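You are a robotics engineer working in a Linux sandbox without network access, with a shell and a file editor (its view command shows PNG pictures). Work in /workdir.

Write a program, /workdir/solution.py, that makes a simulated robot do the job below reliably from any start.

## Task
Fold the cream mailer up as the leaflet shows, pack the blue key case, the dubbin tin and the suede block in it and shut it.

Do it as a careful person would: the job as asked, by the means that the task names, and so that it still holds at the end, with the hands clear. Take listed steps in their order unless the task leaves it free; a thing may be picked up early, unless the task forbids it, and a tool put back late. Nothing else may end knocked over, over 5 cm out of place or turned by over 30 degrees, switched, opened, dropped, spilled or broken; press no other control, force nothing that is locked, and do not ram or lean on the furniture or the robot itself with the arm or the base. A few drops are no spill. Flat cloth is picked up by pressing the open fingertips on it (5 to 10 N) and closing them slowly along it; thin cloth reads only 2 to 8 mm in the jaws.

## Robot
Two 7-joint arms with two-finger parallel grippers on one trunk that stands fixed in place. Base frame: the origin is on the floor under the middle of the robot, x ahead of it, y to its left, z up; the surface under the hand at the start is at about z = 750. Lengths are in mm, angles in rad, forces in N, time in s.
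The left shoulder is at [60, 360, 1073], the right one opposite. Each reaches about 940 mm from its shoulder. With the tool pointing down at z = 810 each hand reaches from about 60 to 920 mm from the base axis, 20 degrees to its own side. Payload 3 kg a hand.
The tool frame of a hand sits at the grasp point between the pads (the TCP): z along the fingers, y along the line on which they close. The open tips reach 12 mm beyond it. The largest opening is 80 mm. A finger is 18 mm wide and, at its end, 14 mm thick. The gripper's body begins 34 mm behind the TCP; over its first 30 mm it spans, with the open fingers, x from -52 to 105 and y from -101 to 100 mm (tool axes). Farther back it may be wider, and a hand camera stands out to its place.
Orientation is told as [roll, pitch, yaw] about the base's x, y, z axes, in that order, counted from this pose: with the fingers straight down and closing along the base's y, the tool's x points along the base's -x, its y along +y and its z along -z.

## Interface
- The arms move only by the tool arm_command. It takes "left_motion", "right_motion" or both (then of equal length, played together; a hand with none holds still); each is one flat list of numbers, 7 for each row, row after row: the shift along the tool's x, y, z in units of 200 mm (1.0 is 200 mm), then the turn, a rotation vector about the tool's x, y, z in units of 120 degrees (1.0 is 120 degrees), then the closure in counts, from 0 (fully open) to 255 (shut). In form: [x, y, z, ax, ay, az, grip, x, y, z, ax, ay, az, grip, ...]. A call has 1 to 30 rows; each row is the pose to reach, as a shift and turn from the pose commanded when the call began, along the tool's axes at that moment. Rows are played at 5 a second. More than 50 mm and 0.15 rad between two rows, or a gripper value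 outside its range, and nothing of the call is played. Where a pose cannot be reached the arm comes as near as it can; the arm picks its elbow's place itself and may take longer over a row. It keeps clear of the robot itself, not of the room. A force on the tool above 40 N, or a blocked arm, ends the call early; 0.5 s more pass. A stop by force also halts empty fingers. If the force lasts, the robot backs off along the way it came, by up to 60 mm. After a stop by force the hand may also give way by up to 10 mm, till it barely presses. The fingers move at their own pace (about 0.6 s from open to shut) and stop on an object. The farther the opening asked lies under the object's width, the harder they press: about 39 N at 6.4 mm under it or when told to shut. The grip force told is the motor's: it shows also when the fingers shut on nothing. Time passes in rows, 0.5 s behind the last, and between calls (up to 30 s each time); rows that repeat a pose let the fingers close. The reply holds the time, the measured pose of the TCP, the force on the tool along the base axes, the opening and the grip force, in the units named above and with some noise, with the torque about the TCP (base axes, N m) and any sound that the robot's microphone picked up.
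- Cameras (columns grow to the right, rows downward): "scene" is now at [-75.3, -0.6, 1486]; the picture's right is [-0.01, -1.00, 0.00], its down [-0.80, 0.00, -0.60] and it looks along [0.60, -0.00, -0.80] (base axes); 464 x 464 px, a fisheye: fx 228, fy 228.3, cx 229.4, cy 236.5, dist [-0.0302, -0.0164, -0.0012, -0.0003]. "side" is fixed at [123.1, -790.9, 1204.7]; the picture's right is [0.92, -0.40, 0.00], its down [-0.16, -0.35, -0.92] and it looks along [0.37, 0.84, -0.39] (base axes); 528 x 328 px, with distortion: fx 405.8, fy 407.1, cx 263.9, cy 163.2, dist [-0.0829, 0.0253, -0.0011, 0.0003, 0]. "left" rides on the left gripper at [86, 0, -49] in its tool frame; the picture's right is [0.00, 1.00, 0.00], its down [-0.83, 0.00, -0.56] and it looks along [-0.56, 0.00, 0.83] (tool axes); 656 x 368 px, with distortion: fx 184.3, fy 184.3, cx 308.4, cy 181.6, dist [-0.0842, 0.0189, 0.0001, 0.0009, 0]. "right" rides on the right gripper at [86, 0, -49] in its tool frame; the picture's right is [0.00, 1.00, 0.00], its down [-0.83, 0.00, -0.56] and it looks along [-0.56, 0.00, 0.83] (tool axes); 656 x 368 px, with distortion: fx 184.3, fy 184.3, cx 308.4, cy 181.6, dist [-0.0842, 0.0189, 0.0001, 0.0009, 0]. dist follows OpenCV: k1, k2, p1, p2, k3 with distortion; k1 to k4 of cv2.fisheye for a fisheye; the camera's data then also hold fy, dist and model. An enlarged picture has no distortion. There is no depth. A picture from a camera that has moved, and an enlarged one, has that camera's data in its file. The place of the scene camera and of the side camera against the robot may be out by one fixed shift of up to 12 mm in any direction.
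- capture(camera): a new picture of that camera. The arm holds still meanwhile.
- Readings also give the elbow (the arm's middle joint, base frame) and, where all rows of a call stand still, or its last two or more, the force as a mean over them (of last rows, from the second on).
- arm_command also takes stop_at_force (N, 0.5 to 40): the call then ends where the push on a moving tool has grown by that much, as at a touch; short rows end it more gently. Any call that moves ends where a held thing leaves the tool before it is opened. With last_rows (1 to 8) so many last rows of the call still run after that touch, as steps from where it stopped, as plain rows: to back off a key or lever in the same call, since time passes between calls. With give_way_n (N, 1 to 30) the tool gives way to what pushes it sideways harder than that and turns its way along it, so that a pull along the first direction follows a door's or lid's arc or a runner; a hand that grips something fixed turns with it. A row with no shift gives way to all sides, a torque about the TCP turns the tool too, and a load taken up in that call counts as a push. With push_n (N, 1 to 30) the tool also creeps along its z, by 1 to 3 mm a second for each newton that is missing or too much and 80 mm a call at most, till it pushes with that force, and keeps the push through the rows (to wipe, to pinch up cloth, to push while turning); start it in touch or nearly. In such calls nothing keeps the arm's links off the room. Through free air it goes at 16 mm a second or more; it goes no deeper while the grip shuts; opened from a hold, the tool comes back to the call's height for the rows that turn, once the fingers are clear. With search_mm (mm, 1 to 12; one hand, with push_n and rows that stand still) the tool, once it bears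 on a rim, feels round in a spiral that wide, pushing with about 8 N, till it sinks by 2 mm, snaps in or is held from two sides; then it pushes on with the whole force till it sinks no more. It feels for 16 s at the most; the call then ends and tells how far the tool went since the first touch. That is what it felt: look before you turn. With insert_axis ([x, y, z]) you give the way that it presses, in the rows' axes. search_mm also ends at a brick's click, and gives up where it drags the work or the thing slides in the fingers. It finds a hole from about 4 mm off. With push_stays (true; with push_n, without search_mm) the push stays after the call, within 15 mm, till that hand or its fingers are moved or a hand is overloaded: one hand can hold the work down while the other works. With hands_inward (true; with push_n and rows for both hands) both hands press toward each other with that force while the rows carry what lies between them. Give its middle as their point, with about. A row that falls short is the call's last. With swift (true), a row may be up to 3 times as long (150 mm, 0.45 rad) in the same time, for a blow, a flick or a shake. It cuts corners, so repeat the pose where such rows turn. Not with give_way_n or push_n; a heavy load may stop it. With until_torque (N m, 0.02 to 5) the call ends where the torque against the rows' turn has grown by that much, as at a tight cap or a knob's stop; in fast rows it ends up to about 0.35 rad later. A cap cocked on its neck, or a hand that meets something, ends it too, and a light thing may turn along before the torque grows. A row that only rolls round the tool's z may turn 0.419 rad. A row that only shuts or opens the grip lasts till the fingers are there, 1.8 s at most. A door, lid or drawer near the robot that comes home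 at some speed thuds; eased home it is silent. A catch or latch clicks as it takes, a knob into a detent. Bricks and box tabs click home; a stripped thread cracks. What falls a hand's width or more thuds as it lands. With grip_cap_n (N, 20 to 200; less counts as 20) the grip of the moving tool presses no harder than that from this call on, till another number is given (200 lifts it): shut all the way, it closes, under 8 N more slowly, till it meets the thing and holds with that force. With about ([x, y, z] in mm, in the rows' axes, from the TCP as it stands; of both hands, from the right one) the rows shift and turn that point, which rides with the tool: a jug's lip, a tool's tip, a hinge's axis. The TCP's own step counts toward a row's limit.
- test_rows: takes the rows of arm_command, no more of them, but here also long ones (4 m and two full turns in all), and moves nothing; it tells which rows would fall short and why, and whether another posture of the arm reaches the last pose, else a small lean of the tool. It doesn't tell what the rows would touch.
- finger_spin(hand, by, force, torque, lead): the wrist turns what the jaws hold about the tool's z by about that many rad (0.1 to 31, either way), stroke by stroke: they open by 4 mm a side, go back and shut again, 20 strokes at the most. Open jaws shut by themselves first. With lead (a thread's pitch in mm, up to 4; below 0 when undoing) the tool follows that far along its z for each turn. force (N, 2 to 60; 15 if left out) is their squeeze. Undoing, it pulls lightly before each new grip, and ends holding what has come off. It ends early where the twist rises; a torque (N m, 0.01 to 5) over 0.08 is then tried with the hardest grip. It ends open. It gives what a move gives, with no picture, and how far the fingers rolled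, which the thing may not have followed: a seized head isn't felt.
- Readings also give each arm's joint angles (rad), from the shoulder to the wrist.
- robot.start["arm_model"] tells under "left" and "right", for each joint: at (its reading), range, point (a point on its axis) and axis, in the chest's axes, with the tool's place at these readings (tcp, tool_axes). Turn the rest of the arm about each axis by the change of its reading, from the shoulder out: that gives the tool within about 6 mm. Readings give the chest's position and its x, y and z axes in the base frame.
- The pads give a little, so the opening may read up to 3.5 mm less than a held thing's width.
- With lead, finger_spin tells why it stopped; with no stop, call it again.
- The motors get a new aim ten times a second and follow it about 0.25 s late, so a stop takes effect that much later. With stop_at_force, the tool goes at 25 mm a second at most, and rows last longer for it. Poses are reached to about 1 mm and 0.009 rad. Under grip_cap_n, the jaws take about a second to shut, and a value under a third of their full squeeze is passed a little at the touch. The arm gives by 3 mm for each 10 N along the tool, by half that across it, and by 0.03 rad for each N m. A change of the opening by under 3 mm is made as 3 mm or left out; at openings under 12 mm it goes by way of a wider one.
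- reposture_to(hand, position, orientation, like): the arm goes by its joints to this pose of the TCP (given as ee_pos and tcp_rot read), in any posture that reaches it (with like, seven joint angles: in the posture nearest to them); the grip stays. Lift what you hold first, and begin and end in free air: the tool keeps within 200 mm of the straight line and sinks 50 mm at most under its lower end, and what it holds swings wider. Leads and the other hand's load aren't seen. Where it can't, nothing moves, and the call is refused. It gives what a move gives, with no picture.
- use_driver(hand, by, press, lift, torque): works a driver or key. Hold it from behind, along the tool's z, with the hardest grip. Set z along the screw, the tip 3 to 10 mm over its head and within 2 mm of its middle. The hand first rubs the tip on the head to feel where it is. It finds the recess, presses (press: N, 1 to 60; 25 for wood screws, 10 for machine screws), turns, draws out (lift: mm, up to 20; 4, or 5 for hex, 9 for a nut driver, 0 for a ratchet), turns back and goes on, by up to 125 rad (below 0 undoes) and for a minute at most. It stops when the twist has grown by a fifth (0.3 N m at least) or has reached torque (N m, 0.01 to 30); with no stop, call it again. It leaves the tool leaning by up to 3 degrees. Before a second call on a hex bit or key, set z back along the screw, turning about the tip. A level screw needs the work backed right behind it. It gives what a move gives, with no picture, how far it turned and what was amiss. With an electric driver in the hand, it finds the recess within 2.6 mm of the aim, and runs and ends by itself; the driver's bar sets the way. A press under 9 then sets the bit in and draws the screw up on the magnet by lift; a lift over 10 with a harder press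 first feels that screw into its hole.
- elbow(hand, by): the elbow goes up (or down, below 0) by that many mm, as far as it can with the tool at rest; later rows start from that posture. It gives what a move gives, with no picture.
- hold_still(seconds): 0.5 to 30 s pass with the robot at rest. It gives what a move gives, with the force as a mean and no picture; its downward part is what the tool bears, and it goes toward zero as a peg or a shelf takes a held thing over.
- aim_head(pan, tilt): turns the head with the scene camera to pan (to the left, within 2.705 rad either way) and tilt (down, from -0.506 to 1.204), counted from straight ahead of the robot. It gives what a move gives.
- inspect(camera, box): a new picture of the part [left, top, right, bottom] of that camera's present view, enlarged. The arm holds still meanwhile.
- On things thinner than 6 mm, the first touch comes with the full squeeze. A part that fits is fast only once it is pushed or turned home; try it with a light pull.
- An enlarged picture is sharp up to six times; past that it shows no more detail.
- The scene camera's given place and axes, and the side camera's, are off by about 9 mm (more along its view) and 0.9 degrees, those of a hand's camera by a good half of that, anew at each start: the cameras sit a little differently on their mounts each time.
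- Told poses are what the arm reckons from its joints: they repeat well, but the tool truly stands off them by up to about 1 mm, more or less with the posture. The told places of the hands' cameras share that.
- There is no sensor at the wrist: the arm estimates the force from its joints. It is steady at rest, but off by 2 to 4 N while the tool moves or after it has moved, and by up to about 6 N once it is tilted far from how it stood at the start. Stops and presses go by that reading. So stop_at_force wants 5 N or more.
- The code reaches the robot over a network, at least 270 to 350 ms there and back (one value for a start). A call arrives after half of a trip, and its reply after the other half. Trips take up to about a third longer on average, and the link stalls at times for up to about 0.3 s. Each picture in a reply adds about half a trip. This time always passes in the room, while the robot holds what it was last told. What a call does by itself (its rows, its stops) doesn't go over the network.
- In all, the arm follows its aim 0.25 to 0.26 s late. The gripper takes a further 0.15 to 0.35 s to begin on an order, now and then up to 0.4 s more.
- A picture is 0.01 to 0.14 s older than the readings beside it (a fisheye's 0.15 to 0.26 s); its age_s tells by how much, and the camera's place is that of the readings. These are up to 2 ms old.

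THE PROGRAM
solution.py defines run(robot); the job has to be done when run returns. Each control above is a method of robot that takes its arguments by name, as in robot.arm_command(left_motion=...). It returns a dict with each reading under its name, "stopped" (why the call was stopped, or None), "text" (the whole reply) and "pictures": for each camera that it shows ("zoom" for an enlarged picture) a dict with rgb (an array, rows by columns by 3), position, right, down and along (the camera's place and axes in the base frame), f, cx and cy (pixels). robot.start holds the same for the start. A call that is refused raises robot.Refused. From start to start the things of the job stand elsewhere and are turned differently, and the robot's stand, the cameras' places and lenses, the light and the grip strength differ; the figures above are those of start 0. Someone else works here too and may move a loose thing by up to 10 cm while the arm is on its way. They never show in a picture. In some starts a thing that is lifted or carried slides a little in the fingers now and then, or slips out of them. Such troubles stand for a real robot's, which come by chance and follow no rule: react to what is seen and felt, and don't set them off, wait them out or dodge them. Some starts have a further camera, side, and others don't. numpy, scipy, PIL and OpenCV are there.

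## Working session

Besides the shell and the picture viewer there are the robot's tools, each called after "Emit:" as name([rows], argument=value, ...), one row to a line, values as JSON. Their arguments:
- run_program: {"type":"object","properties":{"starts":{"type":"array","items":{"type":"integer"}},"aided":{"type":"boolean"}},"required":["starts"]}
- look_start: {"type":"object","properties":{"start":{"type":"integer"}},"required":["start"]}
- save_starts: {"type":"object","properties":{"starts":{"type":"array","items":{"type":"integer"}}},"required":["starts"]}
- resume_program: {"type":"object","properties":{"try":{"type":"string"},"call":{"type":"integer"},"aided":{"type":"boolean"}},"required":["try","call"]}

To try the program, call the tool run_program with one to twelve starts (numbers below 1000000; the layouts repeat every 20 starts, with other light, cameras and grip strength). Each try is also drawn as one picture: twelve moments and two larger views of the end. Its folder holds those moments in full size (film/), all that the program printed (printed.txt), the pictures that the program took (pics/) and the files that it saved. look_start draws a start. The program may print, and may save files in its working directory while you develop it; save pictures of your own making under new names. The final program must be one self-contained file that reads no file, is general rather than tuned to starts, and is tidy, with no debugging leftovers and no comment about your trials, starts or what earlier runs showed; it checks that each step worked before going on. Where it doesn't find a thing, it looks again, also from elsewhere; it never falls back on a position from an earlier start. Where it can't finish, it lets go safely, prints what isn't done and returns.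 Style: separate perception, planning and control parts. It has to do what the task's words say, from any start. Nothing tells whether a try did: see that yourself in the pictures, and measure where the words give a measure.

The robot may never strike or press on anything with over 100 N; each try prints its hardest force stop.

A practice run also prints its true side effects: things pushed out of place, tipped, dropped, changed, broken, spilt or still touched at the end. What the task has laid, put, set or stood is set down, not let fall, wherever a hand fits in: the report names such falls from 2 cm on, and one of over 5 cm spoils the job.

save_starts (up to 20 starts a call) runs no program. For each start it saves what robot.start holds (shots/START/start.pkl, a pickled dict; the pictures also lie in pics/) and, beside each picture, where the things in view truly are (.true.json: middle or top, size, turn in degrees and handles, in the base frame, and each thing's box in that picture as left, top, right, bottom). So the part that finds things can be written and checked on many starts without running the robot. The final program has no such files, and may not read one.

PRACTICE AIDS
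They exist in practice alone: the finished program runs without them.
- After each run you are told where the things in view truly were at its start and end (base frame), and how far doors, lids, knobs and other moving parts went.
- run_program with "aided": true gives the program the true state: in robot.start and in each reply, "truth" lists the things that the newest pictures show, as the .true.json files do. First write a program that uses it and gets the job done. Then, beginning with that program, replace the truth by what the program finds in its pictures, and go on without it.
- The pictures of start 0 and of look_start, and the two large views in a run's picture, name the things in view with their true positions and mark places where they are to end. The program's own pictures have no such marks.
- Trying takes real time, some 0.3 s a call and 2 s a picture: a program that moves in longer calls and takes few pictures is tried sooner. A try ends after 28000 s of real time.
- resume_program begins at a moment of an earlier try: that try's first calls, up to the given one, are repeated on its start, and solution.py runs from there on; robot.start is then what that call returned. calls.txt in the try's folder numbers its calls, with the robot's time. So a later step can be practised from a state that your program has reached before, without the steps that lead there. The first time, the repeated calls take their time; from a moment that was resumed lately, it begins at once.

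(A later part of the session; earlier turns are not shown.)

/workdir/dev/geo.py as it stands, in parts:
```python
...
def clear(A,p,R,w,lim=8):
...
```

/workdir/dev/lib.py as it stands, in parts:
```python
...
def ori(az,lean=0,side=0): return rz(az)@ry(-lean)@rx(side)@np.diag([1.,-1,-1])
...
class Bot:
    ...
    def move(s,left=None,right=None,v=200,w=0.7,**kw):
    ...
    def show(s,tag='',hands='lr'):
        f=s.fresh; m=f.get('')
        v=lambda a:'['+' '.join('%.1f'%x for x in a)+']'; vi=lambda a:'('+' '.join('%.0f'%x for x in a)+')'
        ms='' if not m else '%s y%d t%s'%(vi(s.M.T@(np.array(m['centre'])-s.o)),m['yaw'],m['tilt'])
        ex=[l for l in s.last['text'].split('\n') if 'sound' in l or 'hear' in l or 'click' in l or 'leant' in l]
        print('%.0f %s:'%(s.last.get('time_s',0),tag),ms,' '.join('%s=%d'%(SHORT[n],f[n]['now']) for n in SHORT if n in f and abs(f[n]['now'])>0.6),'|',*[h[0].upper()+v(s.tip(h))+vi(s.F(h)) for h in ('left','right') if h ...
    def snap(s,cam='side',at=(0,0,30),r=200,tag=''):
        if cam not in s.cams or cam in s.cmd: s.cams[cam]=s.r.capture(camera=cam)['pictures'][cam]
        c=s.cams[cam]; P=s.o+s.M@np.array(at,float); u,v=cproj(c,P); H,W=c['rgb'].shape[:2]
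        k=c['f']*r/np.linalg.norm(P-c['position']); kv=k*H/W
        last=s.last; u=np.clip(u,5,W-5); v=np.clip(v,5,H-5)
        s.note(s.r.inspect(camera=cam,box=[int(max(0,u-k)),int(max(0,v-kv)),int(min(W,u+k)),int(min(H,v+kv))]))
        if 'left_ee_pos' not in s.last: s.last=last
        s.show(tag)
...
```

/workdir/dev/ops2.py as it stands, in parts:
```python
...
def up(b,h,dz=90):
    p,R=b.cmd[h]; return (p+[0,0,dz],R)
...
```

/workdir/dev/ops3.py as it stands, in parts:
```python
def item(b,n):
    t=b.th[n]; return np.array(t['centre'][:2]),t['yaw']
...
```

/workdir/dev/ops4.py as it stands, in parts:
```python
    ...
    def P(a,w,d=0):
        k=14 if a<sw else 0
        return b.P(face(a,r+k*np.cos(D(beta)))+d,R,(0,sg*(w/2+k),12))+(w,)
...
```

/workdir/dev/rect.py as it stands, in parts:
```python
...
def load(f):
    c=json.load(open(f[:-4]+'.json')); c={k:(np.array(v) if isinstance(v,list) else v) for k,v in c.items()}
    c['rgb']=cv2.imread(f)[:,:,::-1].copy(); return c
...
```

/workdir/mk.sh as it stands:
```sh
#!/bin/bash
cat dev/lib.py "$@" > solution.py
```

```bash
cd /workdir; cat dev/ops4.py; echo ------; cat dev/e9.py; echo -----; cat dev/geo.py; ls runs/040*; tail -40 runs/040*/printed.txt
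```

```text
def vpress(b,g,s,lean=87):
    "hold both ears of the side -s down"
    R=mo(s,0,lean); P=lambda z,w,x=-88: b.P((x*s,0,z),R,(-9,0,12))+(w,)
    b.move(**{g:[P(85,80,-140),P(72,80,-100),P(67,80)]}); f0=b.F(g)[2]
    b.move(**{g:[P(z,w) for z,w in ((64,80),(62,80),(61,72),(60,64),(59,56),(58,48),(57,40),(56.5,40),(56.5,40))]}); b.show('v1')
    for z in (55.5,54.5,53.5):
        if b.F(g)[2]-f0>9: break
        b.move(**{g:[P(z,40)]*2}); b.show('v%d'%z)
def rollI(b,h,s,again=True):
    P=wallP(b,s); S='right ' if s>0 else 'left '
    def sh(t):
        a=[ang(b,S+n) for n in ('outer wall','wall top','inner wall')]; c=np.cumsum(D(a)); 
        print('%.0f'%b.last['time_s'],t,'w %.1f f %.1f'%(b.last[h+'_grip_width'],b.last[h+'_finger_force']),a,'tab %.1f %.1f'%(93.2+np.cos(c)@[61,6.8,60.4],1.5+np.sin(c)@[61,6.8,60.4]),b.tip(h),b.F(h).round())
    if again: b.move(**{h:[P(wallpt(*a,45),t,(14,0),0) for a,t in (((45,0,0),42),((60,0,0),42),((75,3,2),38),((90,8,6),32))]},v=120)
    W=[P(wallpt(*a,45),t,(14+w/2,0),w) for a,t,w in (((90,15,8),28,16),((90,22,10),25,32),((90,30,10),22,48),((90,45,10),20,52),((90,60,10),17,52),((90,72,10),14,52))]
    b.move(**{h:W},v=120); sh('top')
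    def inner(T,I,r,t):
        Q=wallpt(90,T,I,r); w=(95.2-Q[0]-18*min(0,np.sin(D(t))))/np.cos(D(t)); return P(Q,t,(w/2,0),w)
    b.move(**{h:[inner(*a) for a in ((88,12,37,8),(94,22,39,2),(96,34,40,-4),(96,46,40,-8),(96,56,40,-8),(96,62,40,-8)) for _ in (0,1)]},grip_cap_n=200); sh('jam')
    outer=lambda w,t,c: P((94.7,0,45.5),t,(-w/2,18),c)
    b.move(**{h:[outer(w,t,c) for w,t,c in ((23,-8,18),(21,-6,15),(19,-4,12),(17,-2,12),(15,0,7),(13,1,7),(11,1,3),(9.4,0,3),(9.4,0,3),(9.4,0,3))]}); sh('swept')
    for k in range(3):
        b.move(**{h:[P((89.8,0,26),0,(0,0),15)]*3+[P((89.8,0,z),0,(0,0),15) for z in (23,21,20)]}); sh('down')
        b.move(**{h:[P((89.8,0,20),0,(0,0),3)]*5}); sh('pinch')
        if b.last[h+'_grip_width']>10.5: continue
        b.move(**{h:[P((89.8,0,z),0,(0,0),3) for z in (18,16,14,12,10,10)]}); sh('z10')
        for z in (8,6):
            if b.F(h)[2]>28: break
            b.move(**{h:[P((89.8,0,z),0,(0,0),3)]*2}); sh('z%d'%z)
        if b.tip(h)[2]<18.7: break
    b.move(**{h:[P((89.8,0,20),0,(0,0),3),50,50,50]}); b.move(**{h:[P((89.8,0,30),0,(0,0),50),P((100,-10,110),0,(0,0),50)]}); sh('off')
def pack(b,h,n,xy):
    c,y=item(b,n); az=(y-180+90)%180+90 if n!='dubbin tin' else 180
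    R=ori(az); W=lambda p,z,w:(np.array([*p,750+z+12.]),R,w)
    b.move(**{h:[W(c,110,76),W(c,20,76),W(c,6,76),0,0,0,0]},grip_cap_n=200); w=b.last[h+'_grip_width']; b.show('got w %.1f'%w,h[0])
    Q=lambda z,w,l=0: b.P((*xy,z),ori(-90,l))+(w,)
    b.move(**{h:[W(c,100,0),Q(95,0,-8),Q(50,0,-8),Q(25,0),Q(21,0)]}); b.show('in',h[0])
    b.move(**{h:[w+6]*3+[Q(50,w+6,-8),Q(100,w+6,-8)]}); b.show('out',h[0])
def flap(b,h,H,e,n,R,a0,amax,r=27,beta=0):
    "fold a flap of the lid with the leading finger, ending astride its crease"
    sg=np.sign(R[:,1]@n); face=lambda a,r: H+r*(np.cos(D(a))*e+np.sin(D(a))*n)+1.5*(np.sin(D(a))*e-np.cos(D(a))*n)
    sw=90+beta
    def P(a,w,d=0):
        k=14 if a<sw else 0
        return b.P(face(a,r+k*np.cos(D(beta)))+d,R,(0,sg*(w/2+k),12))+(w,)
    wd=lambda a: ((face(a,r)-H)@n+1.5)/np.cos(D(beta))
    b.move(**{h:[P(a0,0,60*e-16*n),P(a0,0,-16*n)]}); b.show('flap0',h[0])
    b.move(**{h:[P(a,w) for a,w in ((a0,0),(a0+10,10),(a0+22,20),(a0+35,30),(65,38),(78,38),(88,38))]},v=80); b.show('flap88',h[0])
    A=[a for a in (100,112,124,135,146,157,168,175) if a<=amax]
    b.move(**{h:[P(a,max(0,wd(a)+np.interp(a,[120,150],[6,0]))) for a in A+A[-1:]*3]},v=80); b.show('flap%d w %.1f f %.1f'%(A[-1],b.last[h+'_grip_width'],b.last[h+'_finger_force']),h[0])
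    return P,wd
def lidpt(s,L=0,B=88.7): return np.array([0,56.5,1.5])+60.8*e3(B)+s*e3(B+L)
def wing(b,h,s):
    R=mo(s,180,80); return flap(b,h,lidpt(62)+[82*s,0,0],np.array([s,0,0.]),e3(178.7),R,0,175)
def unwing(b,h,s):
    p,R=b.cmd[h]; X=b.M@[s,0,0.]; Y=b.M@[0,1,0.]
    b.move(**{h:[(p-8*Y,R,25),(p-15*Y,R,42),(p-15*Y+20*X,R,42),(p-15*Y+90*X,R,42)]},v=120); b.show('unwing',h[0])
def vee(b,L,T,phi,x=-30,r=25,extra=0):
    "finger tips on lid and tuck flap"
    H=lidpt(109.7,L)+[x,0,0]; a=88.7+L; R=rx(phi)@ori(180); u=-R[:,1]
    Q=H+r*e3(a+T)+1.5*e3(a+T-90); w=((Q-H)@e3(a+90)+1.5)/(u@e3(a+90))
    return b.P(Q-w*u,R,(0,(w+extra)/2,12))+(w+extra,)
------
def run(robot):
    b=Bot(robot); b.o[:2]=475,-2;b.M=rz(-90)
    b.th.update({'blue key case':dict(centre=[623,300],yaw=-105),'dubbin tin':dict(centre=[600,-330],yaw=0),'suede block':dict(centre=[618,-174],yaw=-155)})
    b.move(right=[b.P((330,0,140),ori(-90))])
    pack(b,'left','blue key case',(-43,4)); b.move(left=[b.P((-280,-40,130),ori(-90))])
    pack(b,'right','suede block',(3,4)); pack(b,'right','dubbin tin',(48,4))
    b.move(right=[b.P((220,-30,150),ori(-90)),b.P((200,40,150),ori(180,80))],left=[b.P((-150,-50,140),ori(-135))]); b.snap('scene',at=(0,0,30),r=150); b.frame()
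    holdF(b,'left',1,89); b.snap('scene',at=(30,50,120),r=150)
    wing(b,'right',1); b.snap('side',at=(0,50,120),r=150)
    b.move(left=[50,50,50]); b.move(left=[b.P((-110,-56,130),mo(-1,0,-30)),b.P((-200,-30,150),ori(-90)),b.P((-200,40,150),ori(0,80))])
    b.snap('scene',at=(-30,50,120),r=150)
    wing(b,'left',-1); unwing(b,'left',-1); b.snap('scene',at=(0,50,140),r=150)
    b.move(left=[b.P((-200,20,270),ori(-90)),b.P((-100,60,280),ori(180))])
    flap(b,'left',lidpt(109.7)+[-30,0,0],e3(88.7),e3(178.7),rx(-25)@ori(180),21,135,25,25)
    b.move(left=[vee(b,0,T,-25) for T in (135,125,112,112,112)]); b.snap('side',at=(0,50,120),r=150)
    unwing(b,'right',1); b.snap('scene',at=(0,30,100),r=150)
    for Ls in ((5,10,15,20,25,30),(38,46,54,60),(66,72)):
        b.move(left=[vee(b,L,112,L-25) for L in Ls],v=80); b.show('L%d'%Ls[-1],'l')
    b.snap('side',at=(0,0,70),r=150)
    b.move(left=[vee(b,L,112,phi,extra=ex) for L,phi,ex in ((72,47,10),(73,44,22),(76,38,26),(80,32,26),(85,28,26),(89,25,26),(92,25,26),(93,25,26))],v=60); b.show('L92','l')
    b.move(left=[up(b,'left',10),up(b,'left',100)]); b.snap('side',at=(0,0,50),r=150); robot.hold_still(seconds=5); b.snap('scene',at=(0,0,50),r=150)
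-----
import numpy as np,cv2
exec(open('/workdir/dev/lib.py').read().split('PARTS=')[0])
def mir(p): return [(-x,y) for x,y in p]
def flip(p): return [(x,-y) for x,y in p]
EAR=[(90,59),(135,59),(140,64),(140,99),(116,113),(90,115)]
WING=[(82,120),(90,122),(98,125.5),(106,132),(114,141),(122,152),(132,166),(132,202),(82,220)]
rect=lambda x0,x1,y0,y1:[(x0,y0),(x1,y0),(x1,y1),(x0,y1)]
# name: parent, hinge point, outward dir, polygon
PAN={'base':(None,None,None,rect(-93.2,93.2,-56.5,56.5)),
 'F':('base',(0,-56.5),(0,-1),rect(-90,90,-116.8,-56.5)),'B':('base',(0,56.5),(0,1),rect(-90,90,56.5,117.3)),
 'L':('B',(0,117.3),(0,1),rect(-82,82,117.3,227)),
 'T':('L',(0,227),(0,1),[(-77,227),(77,227),(77,259),(71,274),(55,281),(-55,281),(-71,274),(-77,259)])}
for n,s,f in (('r',1,lambda p:p),('l',-1,mir)):
    PAN[n+'f']=('F',(90*s,0),(s,0),f(flip(EAR))); PAN[n+'b']=('B',(90*s,0),(s,0),f(EAR)); PAN[n+'W']=('L',(82*s,0),(s,0),f(WING))
    PAN[n+'O']=('base',(93.2*s,0),(s,0),f(rect(93.2,154.2,-58,58))); PAN[n+'T']=(n+'O',(154.2*s,0),(s,0),f(rect(154.2,161,-55,55)))
    PAN[n+'I']=(n+'T',(161*s,0),(s,0),f([(161,-54.5),(218.5,-51.5),(218.5,51.5),(161,54.5)]))
def frames(A):
    out={}
    for n,(par,h,u,_) in PAN.items():
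        if par is None: out[n]=(np.eye(3),np.zeros(3)); continue
        R,t=out[par]; Q=Rot.from_rotvec(np.array([u[1],-u[0],0])*D(A.get(n,0))).as_matrix(); h=np.array([*h,1.5])
        out[n]=(R@Q,t+R@(h-Q@h))
    return out
def pt(A,n,x,y,z=1.5):
    R,t=frames(A)[n]; return R@np.array([x,y,z])+t
def samples(poly,st=3):
    p=np.array(poly,np.float32); lo,hi=p.min(0),p.max(0)
    g=[(x,y) for x in np.arange(lo[0],hi[0],st) for y in np.arange(lo[1],hi[1],st) if cv2.pointPolygonTest(p,(float(x),float(y)),False)>0]
    for a,b in zip(p,np.roll(p,-1,0)): g+=[a+(b-a)*k for k in np.linspace(0,1,int(np.linalg.norm(b-a)/1.5)+2)]
    g=np.array(g,float); return np.c_[g,np.full(len(g),1.5)]
SM={n:samples(v[3]) for n,v in PAN.items()}
def handboxes(w):
    "tool frame, origin at the tips"
    B={'palm':(-31,31,-101,101,-112,-46),'block':(-52,52,-45,45,-112,-46),'cam':(52,105,-25,25,-100,-46),'wrist':(-48,48,-48,48,-330,-112)}
    for n,s in (('+',1),('-',-1)):
        for k,(a,b,z0,z1) in {'pad':(0,14,-18,0),'fin':(6,20,-32,-18),'fiN':(8,26,-46,-32)}.items():
            B[k+n]=(-9,9,*sorted((s*(w/2+a),s*(w/2+b))),z0,z1)
    return B
def clear(A,p,R,w,lim=8):
    fr=frames(A); out=[]
    for k,b in handboxes(w).items():
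        lo,hi=np.array(b[::2]),np.array(b[1::2]); c,e=(lo+hi)/2,(hi-lo)/2
        zt=(p+R@c)[2]-np.abs(R[2])@e
        if zt<lim: out.append((zt,k,'table'))
        for n in PAN:
            q=np.abs((SM[n]@fr[n][0].T+fr[n][1]-p)@R-c)-e
            d=(np.linalg.norm(np.maximum(q,0),axis=1)+np.minimum(q.max(1),0)).min()-1.5
            if d<lim: out.append((d,k,n))
    return ' '.join('%s/%s=%.0f'%(k,n,d) for d,k,n in sorted(out))
def draw(A,hands,az=30,el=25,sc=1.3,size=(520,420),at=(0,0,70)):
    im=np.full((size[1],size[0],3),255,np.uint8); V=rx(el-90)@rz(-az)
    pr=lambda P:(((np.array(P)-at)@V.T)[:,:2]*[sc,-sc]+[size[0]/2,size[1]/2]).round().astype(np.int32)
    fr=frames(A)
    for n,v in PAN.items(): cv2.polylines(im,[pr(np.c_[v[3],np.full(len(v[3]),1.5)]@fr[n][0].T+fr[n][1])],True,(0,90,160),1,cv2.LINE_AA)
    for p,R,w in hands:
        for k,b in handboxes(w).items():
            C=pr(np.array([(x,y,z) for x in b[:2] for y in b[2:4] for z in b[4:]])@R.T+p)
            for i in range(8):
                for j in (1,2,4):
                    if i&j==0: cv2.line(im,tuple(C[i]),tuple(C[i|j]),(0,0,0) if k[-1] in '+-' else (200,120,0),1,cv2.LINE_AA)
    return im
def dists(A,p,R,w,names=None):
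    fr=frames(A); out={}; HB=handboxes(w)
    Q={n:(SM[n]@fr[n][0].T+fr[n][1]-p)@R for n in (names or PAN)}
    for k,b in HB.items():
        lo,hi=np.array(b[::2]),np.array(b[1::2]); c,e=(lo+hi)/2,(hi-lo)/2
        out[k,'table']=(p+R@c)[2]-np.abs(R[2])@e-3
        for n in Q:
            q=np.abs(Q[n]-c)-e; m=q.max(1); i=m<m.min()*1.8+3 if m.min()>0 else m<=m.min()
            out[k,n]=(np.linalg.norm(np.maximum(q[i],0),axis=1)+np.minimum(m[i],0)).min()-1.5
    return out
calls.txt
film
film.png
printed.txt
solution.py
348 got w 49.4: (0 0 1) y-90 t0 lI=91 rI=93 lO=89 rO=89 lT=88 rT=85 lb=89 rb=89 rf=89 | L[-302.6 147.7 5.4](-1 -1 -0)
  !! left err 253.2 stopped in row 5 (left hand): the held thing left the tool;  []
350 STOP: (0 0 1) y-90 t0 lI=91 lO=89 rO=89 lT=88 rT=85 lb=89 rb=89 lf=89 | L[-254.5 120.4 98.2](-0 -1 -1) R[329.0 0.7 140.0](0 1 1)
stop
```

View /workdir/runs/040_start17/film.png

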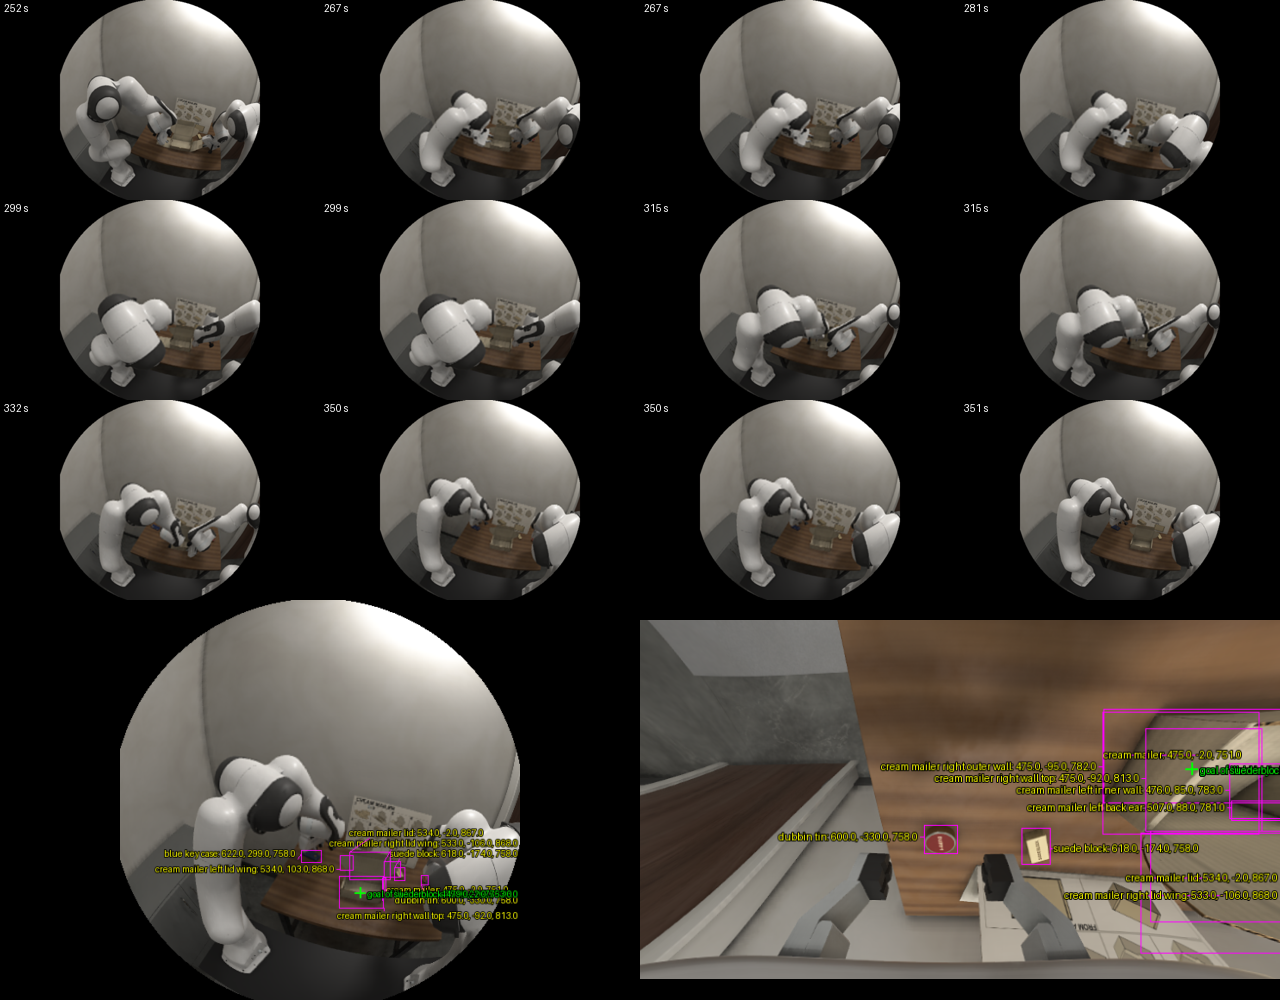

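```bash
cd /workdir; tail -8 runs/040*/calls.txt | cut -c1-400; python3 - <<'E'
import json
d=json.load(open('shots/17/pics/000_scene.true.json')) if True else 0
for t in d['things']: 
    if 'mailer' not in t['name'] or t['name']=='cream mailer': print(t)
E
ls shots/17/pics; cat sheet.py
```

```text
154 331.5 s arm_command
155 333.6 s arm_command
156 335.2 s arm_command
157 337.5 s arm_command
158 341.4 s arm_command
159 343.1 s arm_command
160 348.5 s arm_command
161 350.4 s arm_command
{'name': 'cream mailer', 'centre': [403.0, 3.0, 751.0], 'size': [186.0, 113.0, 3.0], 'yaw': -91.0, 'tilt': 0, 'foot_top_z': [750.0, 753.0], 'box': [249, 332, 303, 372]}
{'name': 'blue key case', 'centre': [623.0, 300.0, 758.0], 'size': [95.0, 50.0, 17.0], 'yaw': -105.0, 'tilt': 0, 'foot_top_z': [750.0, 767.0], 'box': [212, 288, 233, 304]}
{'name': 'dubbin tin', 'centre': [423.0, -266.0, 758.0], 'size': [48.0, 48.0, 17.0], 'yaw': 6.0, 'tilt': 0, 'foot_top_z': [750.0, 767.0], 'box': [334, 348, 350, 364]}
{'name': 'suede block', 'centre': [618.0, -174.0, 758.0], 'size': [62.0, 30.0, 17.0], 'yaw': -155.0, 'tilt': 0, 'foot_top_z': [750.0, 767.0], 'box': [317, 310, 330, 325]}
{'name': 'leaflet', 'centre': [775.0, -69.0, 895.0], 'size': [420.0, 136.0, 290.0], 'yaw': -100.0, 'tilt': 0, 'foot_top_z': [750.0, 1040.0], 'box': [258, 227, 360, 319]}
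000_left.json
000_left.png
000_left.true.json
000_right.json
000_right.png
000_right.true.json
000_scene.json
000_scene.png
000_scene.true.json
000_side.json
000_side.png
000_side.true.json
import cv2,glob,sys,numpy as np,os
# usage: sheet.py [run dir or -] [cols] [scale] [from] [to] [step]
a=sys.argv[1:]+[None]*6
d=a[0] if a[0] and a[0]!='-' else sorted(glob.glob('runs/*/'))[-1]
if not os.path.isdir(d): d=sorted(glob.glob('runs/'+d+'*/'))[-1]
cols=int(a[1] or 3); sc=float(a[2] or 1)
fs=[f for f in sorted(glob.glob(d+'/pics/*.png'),key=lambda f:int(os.path.basename(f).split('_')[0])) if not os.path.basename(f).startswith('000')]
fs=fs[int(a[3] or 0):int(a[4]) if a[4] else None:int(a[5] or 1)]
W=int(528*sc);H=int(328*sc);ims=[]
for f in fs:
    i=cv2.imread(f); k=min(W/i.shape[1],H/i.shape[0]); i=cv2.resize(i,None,fx=k,fy=k,interpolation=cv2.INTER_AREA)[:H,:W]
    i=cv2.copyMakeBorder(i,0,H-i.shape[0],0,W-i.shape[1],0); cv2.putText(i,os.path.basename(f)[:-4],(3,14),0,0.5,(0,255,0),1); ims.append(i)
while len(ims)%cols: ims.append(ims[0]*0)
cv2.imwrite('pics/sheet.png',np.vstack([np.hstack(ims[i:i+cols]) for i in range(0,len(ims),cols)]))
print(d,len(fs))
```

```bash
cd /workdir; cat >> dev/ops4.py <<'E'
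def pack(b,h,n,xy):
    for k in range(3):
        c,y=item(b,n); az=(y-180+90)%180+90 if n!='dubbin tin' else 180
        R=ori(az); W=lambda p,z,w:(np.array([*p,750+z+12.]),R,w)
        b.move(**{h:[W(c,110,76),W(c,20,76),W(c,3,76),0,0,0,0]},grip_cap_n=200); w=b.last[h+'_grip_width']; b.show('got w %.1f f %.1f'%(w,b.last[h+'_finger_force']),h[0])
        Q=lambda z,w,l=0: b.P((*xy,z),ori(-90,l))+(w,)
        b.strict=0
        r=b.move(**{h:[W(c,10,0),W(c,95,0),Q(95,0,-8),Q(50,0,-8),Q(25,0),Q(10,0),Q(6.5,0)]},v=150); b.show('in',h[0]); b.strict=1
        if not r['stopped']: break
        b.move(**{h:[76,up(b,h,40)]}); b.snap(h,at=(0,0,0),r=900)
    b.move(**{h:[w+6]*3+[Q(50,w+6,-8),Q(100,w+6,-8)]}); b.show('out',h[0])
E
python3 - <<'E'
exec(open('/workdir/dev/geo.py').read())
A=dict(F=89,B=89,L=0,T=21,rf=90,lf=90,rb=90,lb=90,rO=90,rT=90,rI=90,lO=90,lT=90,lI=90)
for x,w in ((-43,56),(3,36),(48,54)):
  for z in (6.5,12,21):
    print(x,z,clear(A,np.array([x,4,z]),ori(-90),w,4))
E
```

```text
-43 6.5 wrist/T=-12 palm/lI=-12 palm/lT=-12 palm/lO=-11 cam/F=-11 fiN+/lb=-7 fiN+/lI=-7 palm/lb=-6 fin+/lI=-6 fiN+/lO=-5 palm/lf=-3 block/lI=-3 block/lT=-3 fin+/lb=-2 block/B=-0 pad+/lI=-0 block/L=0 block/lW=0 fin+/lf=0 block/lb=0 block/lf=1 fiN+/lf=1 fin+/lO=1 pad+/base=4 pad-/base=4 pad+/lb=4 block/lO=4 pad+/lf=4
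-43 12 wrist/T=-12 fiN+/lI=-8 fin+/lI=-6 palm/lI=-6 palm/lT=-6 palm/lO=-6 fiN+/lO=-5 cam/F=-5 fiN+/lb=-4 block/lI=-3 block/lT=-3 fin+/lb=-2 palm/lb=-2 pad+/lI=-0 block/B=-0 block/L=0 block/lW=0 palm/lf=0 fin+/lf=0 block/lb=0 block/lf=1 fin+/lO=1 fiN+/lf=1 fiN+/lT=3 pad+/lb=4 block/lO=4 pad+/lf=4
-43 21 wrist/T=-12 fiN+/lI=-8 fin+/lI=-6 fiN+/lT=-6 fiN+/lO=-5 fin+/lb=-2 pad+/lI=-0 block/L=0 block/lW=0 fin+/lf=1 fin+/lO=1 fiN+/lb=3 block/lI=3 block/lT=3 palm/lI=3 palm/lT=3 palm/lO=3 block/B=3 pad+/lb=4 cam/F=4 pad+/lf=4
3 6.5 wrist/T=-12 palm/lI=-12 palm/lT=-12 palm/rI=-12 palm/rT=-12 palm/rO=-11 cam/F=-11 palm/lO=-6 palm/rb=-6 palm/lb=-6 palm/lf=-3 palm/rf=-3 block/B=-0 block/L=0 pad+/base=4 pad-/base=4
3 12 wrist/T=-12 palm/lI=-6 palm/lT=-6 palm/rI=-6 palm/rT=-6 palm/lO=-6 palm/rO=-6 cam/F=-5 palm/lb=-2 palm/rb=-2 block/B=-0 block/L=0 palm/lf=0 palm/rf=0
3 21 wrist/T=-12 block/L=0 palm/lI=3 palm/lT=3 palm/rI=3 palm/rT=3 palm/lO=3 palm/rO=3 block/B=3 cam/F=4
48 6.5 wrist/T=-12 palm/rI=-12 palm/rT=-12 palm/rO=-11 cam/F=-11 block/rI=-8 block/rT=-8 fiN-/rO=-8 fiN-/rb=-7 fin-/rI=-7 fin-/rb=-6 palm/rb=-6 fiN-/rI=-5 block/rf=-4 block/rb=-4 pad-/rI=-4 palm/rf=-3 fin-/rO=-3 block/rO=-1 pad-/rb=-0 block/B=-0 block/L=0 block/rW=0 fin-/rf=0 pad-/rf=0 fiN-/rf=1 pad-/rO=3 pad+/base=4 pad-/base=4
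48 12 wrist/T=-12 fiN-/rO=-7 fin-/rI=-7 fin-/rb=-6 block/rI=-6 block/rT=-6 palm/rI=-6 palm/rT=-6 palm/rO=-6 cam/F=-5 fiN-/rI=-5 pad-/rI=-4 fiN-/rb=-4 fin-/rO=-3 block/rb=-3 block/rf=-3 palm/rb=-2 block/rO=-1 pad-/rb=-0 block/B=-0 block/L=0 block/rW=0 palm/rf=0 pad-/rf=0 fin-/rf=0 fiN-/rf=1 pad-/rO=3 fiN-/rT=3
48 21 wrist/T=-12 fiN-/rO=-7 fin-/rI=-7 fin-/rb=-6 fiN-/rT=-6 fiN-/rI=-5 pad-/rI=-4 fin-/rO=-3 pad-/rb=-0 block/rW=0 block/L=0 pad-/rf=1 fin-/rf=1 pad-/rO=3 fiN-/rb=3 block/rI=3 block/rT=3 palm/rI=3 palm/rT=3 palm/rO=3 block/rO=3 block/B=3 cam/F=4
```

```bash
cd /workdir; python3 - <<'E'
exec(open('/workdir/dev/geo.py').read())
A=dict(F=89,B=89,L=0,T=21,rf=90,lf=90,rb=90,lb=90,rO=90,rT=90,rI=90,lO=90,lT=90,lI=90)
for x,w,sd in ((-47,54,12),(-47,54,18),(-47,54,-18),(48,52,-15),(48,52,15)):
  for z in (22,25):
    print(x,z,sd,clear(A,np.array([x,0,z]),ori(-90,0,sd),w,3))
E
```

```text
-47 22 12 wrist/T=-8 fin+/lO=-7 fiN+/lO=-6 pad+/lI=-5 block/lT=-5 palm/lT=-5 block/lO=-5 palm/lO=-5 fin+/lI=-4 fin+/lf=-3 fin+/lb=-3 block/lI=-3 palm/lI=-3 pad+/lb=-2 pad+/lf=-2 fiN+/lb=-2 fiN+/lf=-2 cam/F=-1 block/lf=-1 block/lb=-1 palm/lf=-0 palm/lb=-0 fiN+/lI=0 pad+/lO=1 fiN+/lT=2
-47 25 12 wrist/T=-8 fin+/lO=-7 fiN+/lO=-6 pad+/lI=-5 fin+/lI=-4 fin+/lf=-3 fin+/lb=-3 pad+/lb=-2 pad+/lf=-2 block/lT=-2 palm/lT=-2 block/lO=-2 palm/lO=-2 fiN+/lT=-1 block/lI=-0 palm/lI=-0 fiN+/lI=0 fiN+/lf=1 fiN+/lb=1 pad+/lO=1 cam/F=2 block/lf=2 block/lb=2 palm/lf=3 palm/lb=3
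-47 22 18 block/lT=-8 palm/lT=-8 block/lO=-8 palm/lO=-8 fin+/lO=-8 wrist/T=-7 block/lI=-6 palm/lI=-6 pad+/lI=-5 block/lf=-4 block/lb=-4 cam/F=-4 fin+/lf=-4 fin+/lb=-4 fiN+/lO=-3 fin+/lI=-3 pad+/lb=-2 pad+/lf=-2 palm/lf=-2 palm/lb=-2 cam/lI=-2 cam/lT=-2 fiN+/lb=-1 fiN+/lf=-1 pad+/lO=0 fiN+/lI=2 cam/lf=3
-47 25 18 fin+/lO=-8 wrist/T=-7 block/lT=-5 palm/lT=-5 block/lO=-5 palm/lO=-5 pad+/lI=-5 fiN+/lO=-3 fin+/lf=-3 fin+/lb=-3 block/lI=-3 palm/lI=-3 fin+/lI=-3 pad+/lb=-3 pad+/lf=-3 cam/F=-2 block/lf=-2 block/lb=-2 fiN+/lb=-1 fiN+/lf=-1 cam/lI=-1 cam/lT=-1 palm/lf=-0 palm/lb=-0 pad+/lO=0 fiN+/lI=2
-47 22 -18 wrist/T=-8 cam/F=-4 pad+/lI=-1 fin+/lI=-1 fin+/lT=1 pad+/lb=3 pad+/lf=3
-47 25 -18 wrist/T=-8 cam/F=-2 pad+/lI=-1 fin+/lI=-1 fin+/lT=1 pad+/lb=3 pad+/lf=3
48 22 -15 wrist/T=-8 fin-/rO=-7 block/rT=-6 palm/rT=-6 block/rO=-6 palm/rO=-6 pad-/rI=-5 fiN-/rO=-5 block/rI=-5 palm/rI=-5 fin-/rI=-4 fin-/rb=-3 fin-/rf=-3 cam/F=-3 block/rb=-3 block/rf=-3 pad-/rb=-2 pad-/rf=-2 fiN-/rb=-2 fiN-/rf=-2 palm/rb=-1 palm/rf=-1 cam/rI=0 cam/rT=0 pad-/rO=0 fiN-/rI=1
48 25 -15 wrist/T=-8 fin-/rO=-7 pad-/rI=-5 fiN-/rO=-5 fin-/rI=-4 fin-/rb=-3 fin-/rf=-3 block/rT=-3 palm/rT=-3 block/rO=-3 palm/rO=-3 pad-/rb=-2 pad-/rf=-2 block/rI=-2 palm/rI=-2 fiN-/rb=-1 fiN-/rf=-1 cam/F=-0 block/rb=0 block/rf=0 fiN-/rT=0 pad-/rO=0 cam/rI=1 cam/rT=1 fiN-/rI=1 palm/rb=1 palm/rf=1
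48 22 15 wrist/T=-8 cam/F=-3 fin-/rI=-2 pad-/rI=-2 fin-/rT=0 fiN-/rI=1 fiN-/rT=1 pad-/rb=2 pad-/rf=2
48 25 15 wrist/T=-8 fin-/rI=-2 pad-/rI=-2 fin-/rT=-1 cam/F=-0 pad-/rb=2 pad-/rf=2
```

```bash
cd /workdir; cat >> dev/ops4.py <<'E'
def pack(b,h,n,xy,sd=0):
    for k in range(3):
        c,y=item(b,n); az=(y-180+90)%180+90 if n!='dubbin tin' else 180
        R=ori(az); W=lambda p,z,w:(np.array([*p,750+z+12.]),R,w)
        b.move(**{h:[W(c,110,76),W(c,20,76),W(c,3.5,76),0,0,0,0]},grip_cap_n=200); w=b.last[h+'_grip_width']; b.show('got w %.1f f %.1f'%(w,b.last[h+'_finger_force']),h[0])
        Q=lambda z,w,l=0,k=1: b.P((xy[0]*k,xy[1],z),ori(-90,l,sd))+(w,)
        b.strict=0
        r=b.move(**{h:[W(c,10,0),W(c,95,0),Q(95,0,-8,.6),Q(65,0,-8,.6),Q(45,0,-4,.85),Q(26,0),Q(23.5,0)]},v=150); b.show('in',h[0]); b.strict=1
        if not r['stopped']: break
        b.move(**{h:[76,up(b,h,40)]}); b.snap(h,at=(0,0,0),r=900)
    b.move(**{h:[w+5]*3+[Q(45,w+5,-4,.85),Q(65,w+5,-8,.6),Q(100,w+5,-8,.6)]}); b.show('out',h[0])
E
sed -i "s/pack(b,'left','blue key case',(-43,4))/pack(b,'left','blue key case',(-43,0),-12)/; s/pack(b,'right','suede block',(3,4)); pack(b,'right','dubbin tin',(48,4))/pack(b,'right','dubbin tin',(44,0),12); pack(b,'right','suede block',(1,0))/" dev/e9.py; ./mk.sh dev/ops2.py dev/ops3.py dev/ops4.py dev/e9.py
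```

```text
(no output)
```

Emit:
resume_program(try="runs/039_start17", call=158, aided=true)

```text
start 17: the program crashed; ended at 399 s after 20 calls; force stops 1, the hardest at 42 N; side effects: mailer left roll is still touched; picture: runs/041_start17/film.png
truly, at the start (base frame, mm): cream mailer middle [403.0, 3.0, 751.0], turned -91.0 degrees; blue key case middle [623.0, 300.0, 758.0], turned -105.0 degrees; cream mailer inside top [407.0, 3.0, 753.0], turned -91.0 degrees; dubbin tin middle [423.0, -266.0, 758.0], turned 6.0 degrees; suede block middle [618.0, -174.0, 758.0], turned -155.0 degrees; cream mailer left back ear middle [490.0, 117.0, 751.0], turned to 0.0 degrees (shut 90.0, open 0.0); cream mailer left inner wall middle [405.0, 194.0, 751.0], turned to 0.0 degrees (shut 90.0, open 0.0); cream mailer left wall top middle [404.0, 161.0, 751.0], turned to 0.0 degrees (shut 90.0, open 0.0); cream mailer left outer wall middle [404.0, 127.0, 751.0], turned to -0.0 degrees (shut 90.0, open 0.0); cream mailer left lid wing middle [577.0, 105.0, 751.0], turned to 0.0 degrees (shut 90.0, open 0.0); cream mailer back wall middle [490.0, 2.0, 751.0], turned to -0.0 degrees (shut 90.0, open 0.0); cream mailer left front ear middle [318.0, 118.0, 751.0], turned to -0.0 degrees (shut 90.0, open 0.0); cream mailer lid middle [575.0, 1.0, 751.0], turned to -0.0 degrees (shut 90.0, open 0.0); cream mailer tuck flap middle [657.0, 0.0, 751.0], turned to -0.0 degrees (shut 90.0, open 0.0); leaflet middle [775.0, -69.0, 895.0], turned -100.0 degrees; cream mailer front wall middle [316.0, 4.0, 751.0], turned to 0.0 degrees (shut 90.0, open 0.0)
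truly, at the end (base frame, mm): cream mailer middle [298.0, -65.0, 751.0], turned -82.0 degrees; blue key case middle [474.0, 42.0, 758.0], turned -180.0 degrees; cream mailer inside top [302.0, -65.0, 753.0], turned -82.0 degrees; dubbin tin middle [475.0, -47.0, 758.0], turned 6.0 degrees; suede block middle [474.0, -2.0, 758.0], turned 180.0 degrees; cream mailer left wall top middle [285.0, 24.0, 812.0], turned to 93.3 degrees (shut 90.0, open 0.0); cream mailer left inner wall middle [286.0, 20.0, 782.0], turned to 86.0 degrees (shut 90.0, open 0.0); cream mailer left outer wall middle [285.0, 27.0, 782.0], turned to 89.6 degrees (shut 90.0, open 0.0); cream mailer front wall middle [242.0, -73.0, 782.0], turned to 90.0 degrees (shut 90.0, open 0.0); cream mailer left lid wing middle [336.0, 46.0, 868.0], turned to 1.4 degrees (shut 90.0, open 0.0); cream mailer lid middle [351.0, -58.0, 867.0], turned to 1.3 degrees (shut 90.0, open 0.0); cream mailer back wall middle [354.0, -57.0, 782.0], turned to 90.7 degrees (shut 90.0, open 0.0); cream mailer right lid wing middle [366.0, -161.0, 868.0], turned to 0.3 degrees (shut 90.0, open 0.0); cream mailer tuck flap middle [338.0, -60.0, 947.0], turned to 22.2 degrees (shut 90.0, open 0.0); cream mailer right wall top middle [311.0, -155.0, 813.0], turned to 85.4 degrees (shut 90.0, open 0.0); cream mailer right inner wall middle [311.0, -151.0, 783.0], turned to 93.9 degrees (shut 90.0, open 0.0)
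truly, parts that move: cream mailer left back ear turns from 90 (shut) to 0 (open) degrees: 0 at the start, 0 to 0 on the way, 0 at the end; cream mailer left inner wall turns from 90 (shut) to 0 (open) degrees: 0 at the start, 0 to 91.4 on the way, 86 at the end; cream mailer left wall top turns from 90 (shut) to 0 (open) degrees: 0 at the start, 0 to 93.3 on the way, 93.3 at the end; cream mailer left outer wall turns from 90 (shut) to 0 (open) degrees: -0 at the start, -0 to 89.6 on the way, 89.6 at the end; cream mailer left lid wing turns from 90 (shut) to 0 (open) degrees: 0 at the start, 0 to 1.5 on the way, 1.4 at the end; cream mailer back wall turns from 90 (shut) to 0 (open) degrees: -0 at the start, -0 to 90.8 on the way, 90.7 at the end; cream mailer left front ear turns from 90 (shut) to 0 (open) degrees: -0 at the start, -0 to 89.5 on the way, 89.5 at the end; cream mailer lid turns from 90 (shut) to 0 (open) degrees: -0 at the start, -0.1 to 1.5 on the way, 1.3 at the end
348 got w 49.4 f 22.7: (0 0 1) y-90 t0 B=89 lI=91 rI=93 lO=89 rO=89 lT=88 rT=85 lf=89 | L[-302.8 147.6 3.3](-1 -1 -1)
  !! left err 162.7 stopped in row 10 (left hand): the held thing left the tool; []
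351 in: (0 0 1) y-90 t0 B=89 F=90 T=22 lI=91 lO=89 lT=88 rT=85 lf=89 | L[-167.7 75.4 94.5](-0 -0 -1) heard: thud
353 : (0 0 1) y-90 t0 B=89 F=90 T=22 lI=91 rI=93 lO=89 rO=89 lT=88 rT=85 | L[-168.0 74.8 133.5](-1 0 -1) R[329.4 0.8 139.8](1 2 0)
358 got w 49.4 f 23.4: (0 0 1) y-90 t0 B=89 F=90 T=22 lI=91 rI=93 lO=89 rO=89 lT=88 rT=85 | L[-215.6 89.4 3.0](-0 -0 -1)
362 in: (135 -81 1) y-82 t0 B=90 F=90 L=1 T=22 lI=91 rI=93 lO=89 rO=89 lT=88 rT=85 lW=1 | L[-43.2 -0.2 23.2](-1 -1 1)
364 out: (135 -81 1) y-82 t0 B=90 F=90 L=1 T=22 lI=91 rI=93 lO=89 rO=89 lT=88 rT=85 lW=1 | L[-26.2 -0.5 99.9](-1 -2 -0)
370 got w 46.2 f 23.2: (135 -81 1) y-82 t0 B=90 F=90 L=1 T=22 rI=93 lO=89 rO=89 lT=88 rT=85 lW=1 | R[327.4 125.3 2.9](-0 2 -1)
375 in: (46 -169 1) y-78 t0 B=90 F=90 L=1 T=22 lI=91 rI=93 lO=89 rO=89 lT=88 rT=85 lW=1 | R[42.7 0.4 24.1](-1 -0 0)
378 out: (46 -170 1) y-78 t0 B=90 F=90 L=1 T=22 lI=91 rI=93 lO=89 rO=89 lT=88 rT=85 lW=1 | R[26.1 0.5 100.2](-2 1 2)
383 got w 27.5 f 23.0: (46 -170 1) y-78 t0 B=90 L=1 T=22 lI=91 rI=93 lO=89 rO=89 lT=88 rT=85 lW=1 | R[171.0 142.6 2.5](-1 2 -0)
387 in: (46 -170 1) y-78 t0 B=90 F=90 L=1 T=22 lI=91 rI=93 lO=89 rO=89 lT=88 rT=85 lW=1 | R[0.6 -0.1 23.7](-2 1 -1)
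389 out: (46 -170 1) y-78 t0 B=90 F=90 L=1 T=22 lI=91 rI=93 lO=89 rO=89 lT=88 rT=85 lW=1 | R[-0.5 0.0 100.5](-0 2 1)
394 : (56 -176 1) y-83 t0 B=90 L=1 T=22 lI=91 rI=93 lO=89 rO=89 lT=88 rT=85 lW=1 | L[-149.9 -50.3 140.4](-0 -1 0) R[199.5 40.2 150.1](-3 2 -2)
frame [298.7 -58.4 750. ] -83.3
  !! left err 33.0 stopped in row 11 (left hand): the force on the tool passed  []
399 STOP: (6 -1 1) y-82 t0 B=90 F=90 L=1 T=22 lI=86 rI=93 lO=89 lT=93 rT=85 lW=1 | L[-73.3 -57.4 67.7](-1 -0 2) R[168.0 199.2 149.8](-1 4 -3)
stop
```

```bash
cd /workdir; cat >> dev/ops4.py <<'E'
def pack(b,h,n,xy,sd=0):
    for k in range(3):
        c,y=item(b,n); az=(y-180+90)%180+90 if n!='dubbin tin' else 180
        R=ori(az); W=lambda p,z,w:(np.array([*p,750+z+12.]),R,w)
        l=b.M.T@(np.r_[c,750]-b.o); xs=np.sign(l[0])*max(abs(l[0]),250)
        b.move(**{h:[b.P((xs,-20,110),ori(-90)),W(c,110,76),W(c,20,76),W(c,3.5,76),0,0,0,0]},grip_cap_n=200); w=b.last[h+'_grip_width']; b.show('got w %.1f f %.1f'%(w,b.last[h+'_finger_force']),h[0])
        Q=lambda z,w,l=0,k=1: b.P((xy[0]*k,xy[1],z),ori(-90,l,sd))+(w,)
        b.strict=0
        r=b.move(**{h:[W(c,10,0),W(c,60,0),b.P((xs,-30,95),ori(-90))+(0,),b.P((xy[0],-30,95),ori(-90,-8))+(0,),Q(95,0,-8,.6),Q(65,0,-8,.6),Q(45,0,-4,.85),Q(26,0),Q(23.5,0)]},v=150); b.show('in',h[0]); b.strict=1
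        if not r['stopped']: break
        b.move(**{h:[76,up(b,h,40)]}); b.snap(h,at=(0,0,0),r=900)
    b.move(**{h:[w+5]*3+[Q(45,w+5,-4,.85),Q(65,w+5,-8,.6),Q(100,w+5,-8,.6),b.P((0,-30,110),ori(-90,-8))]}); b.show('out',h[0])
E
./mk.sh dev/ops2.py dev/ops3.py dev/ops4.py dev/e9.py
```

```text
(no output)
```

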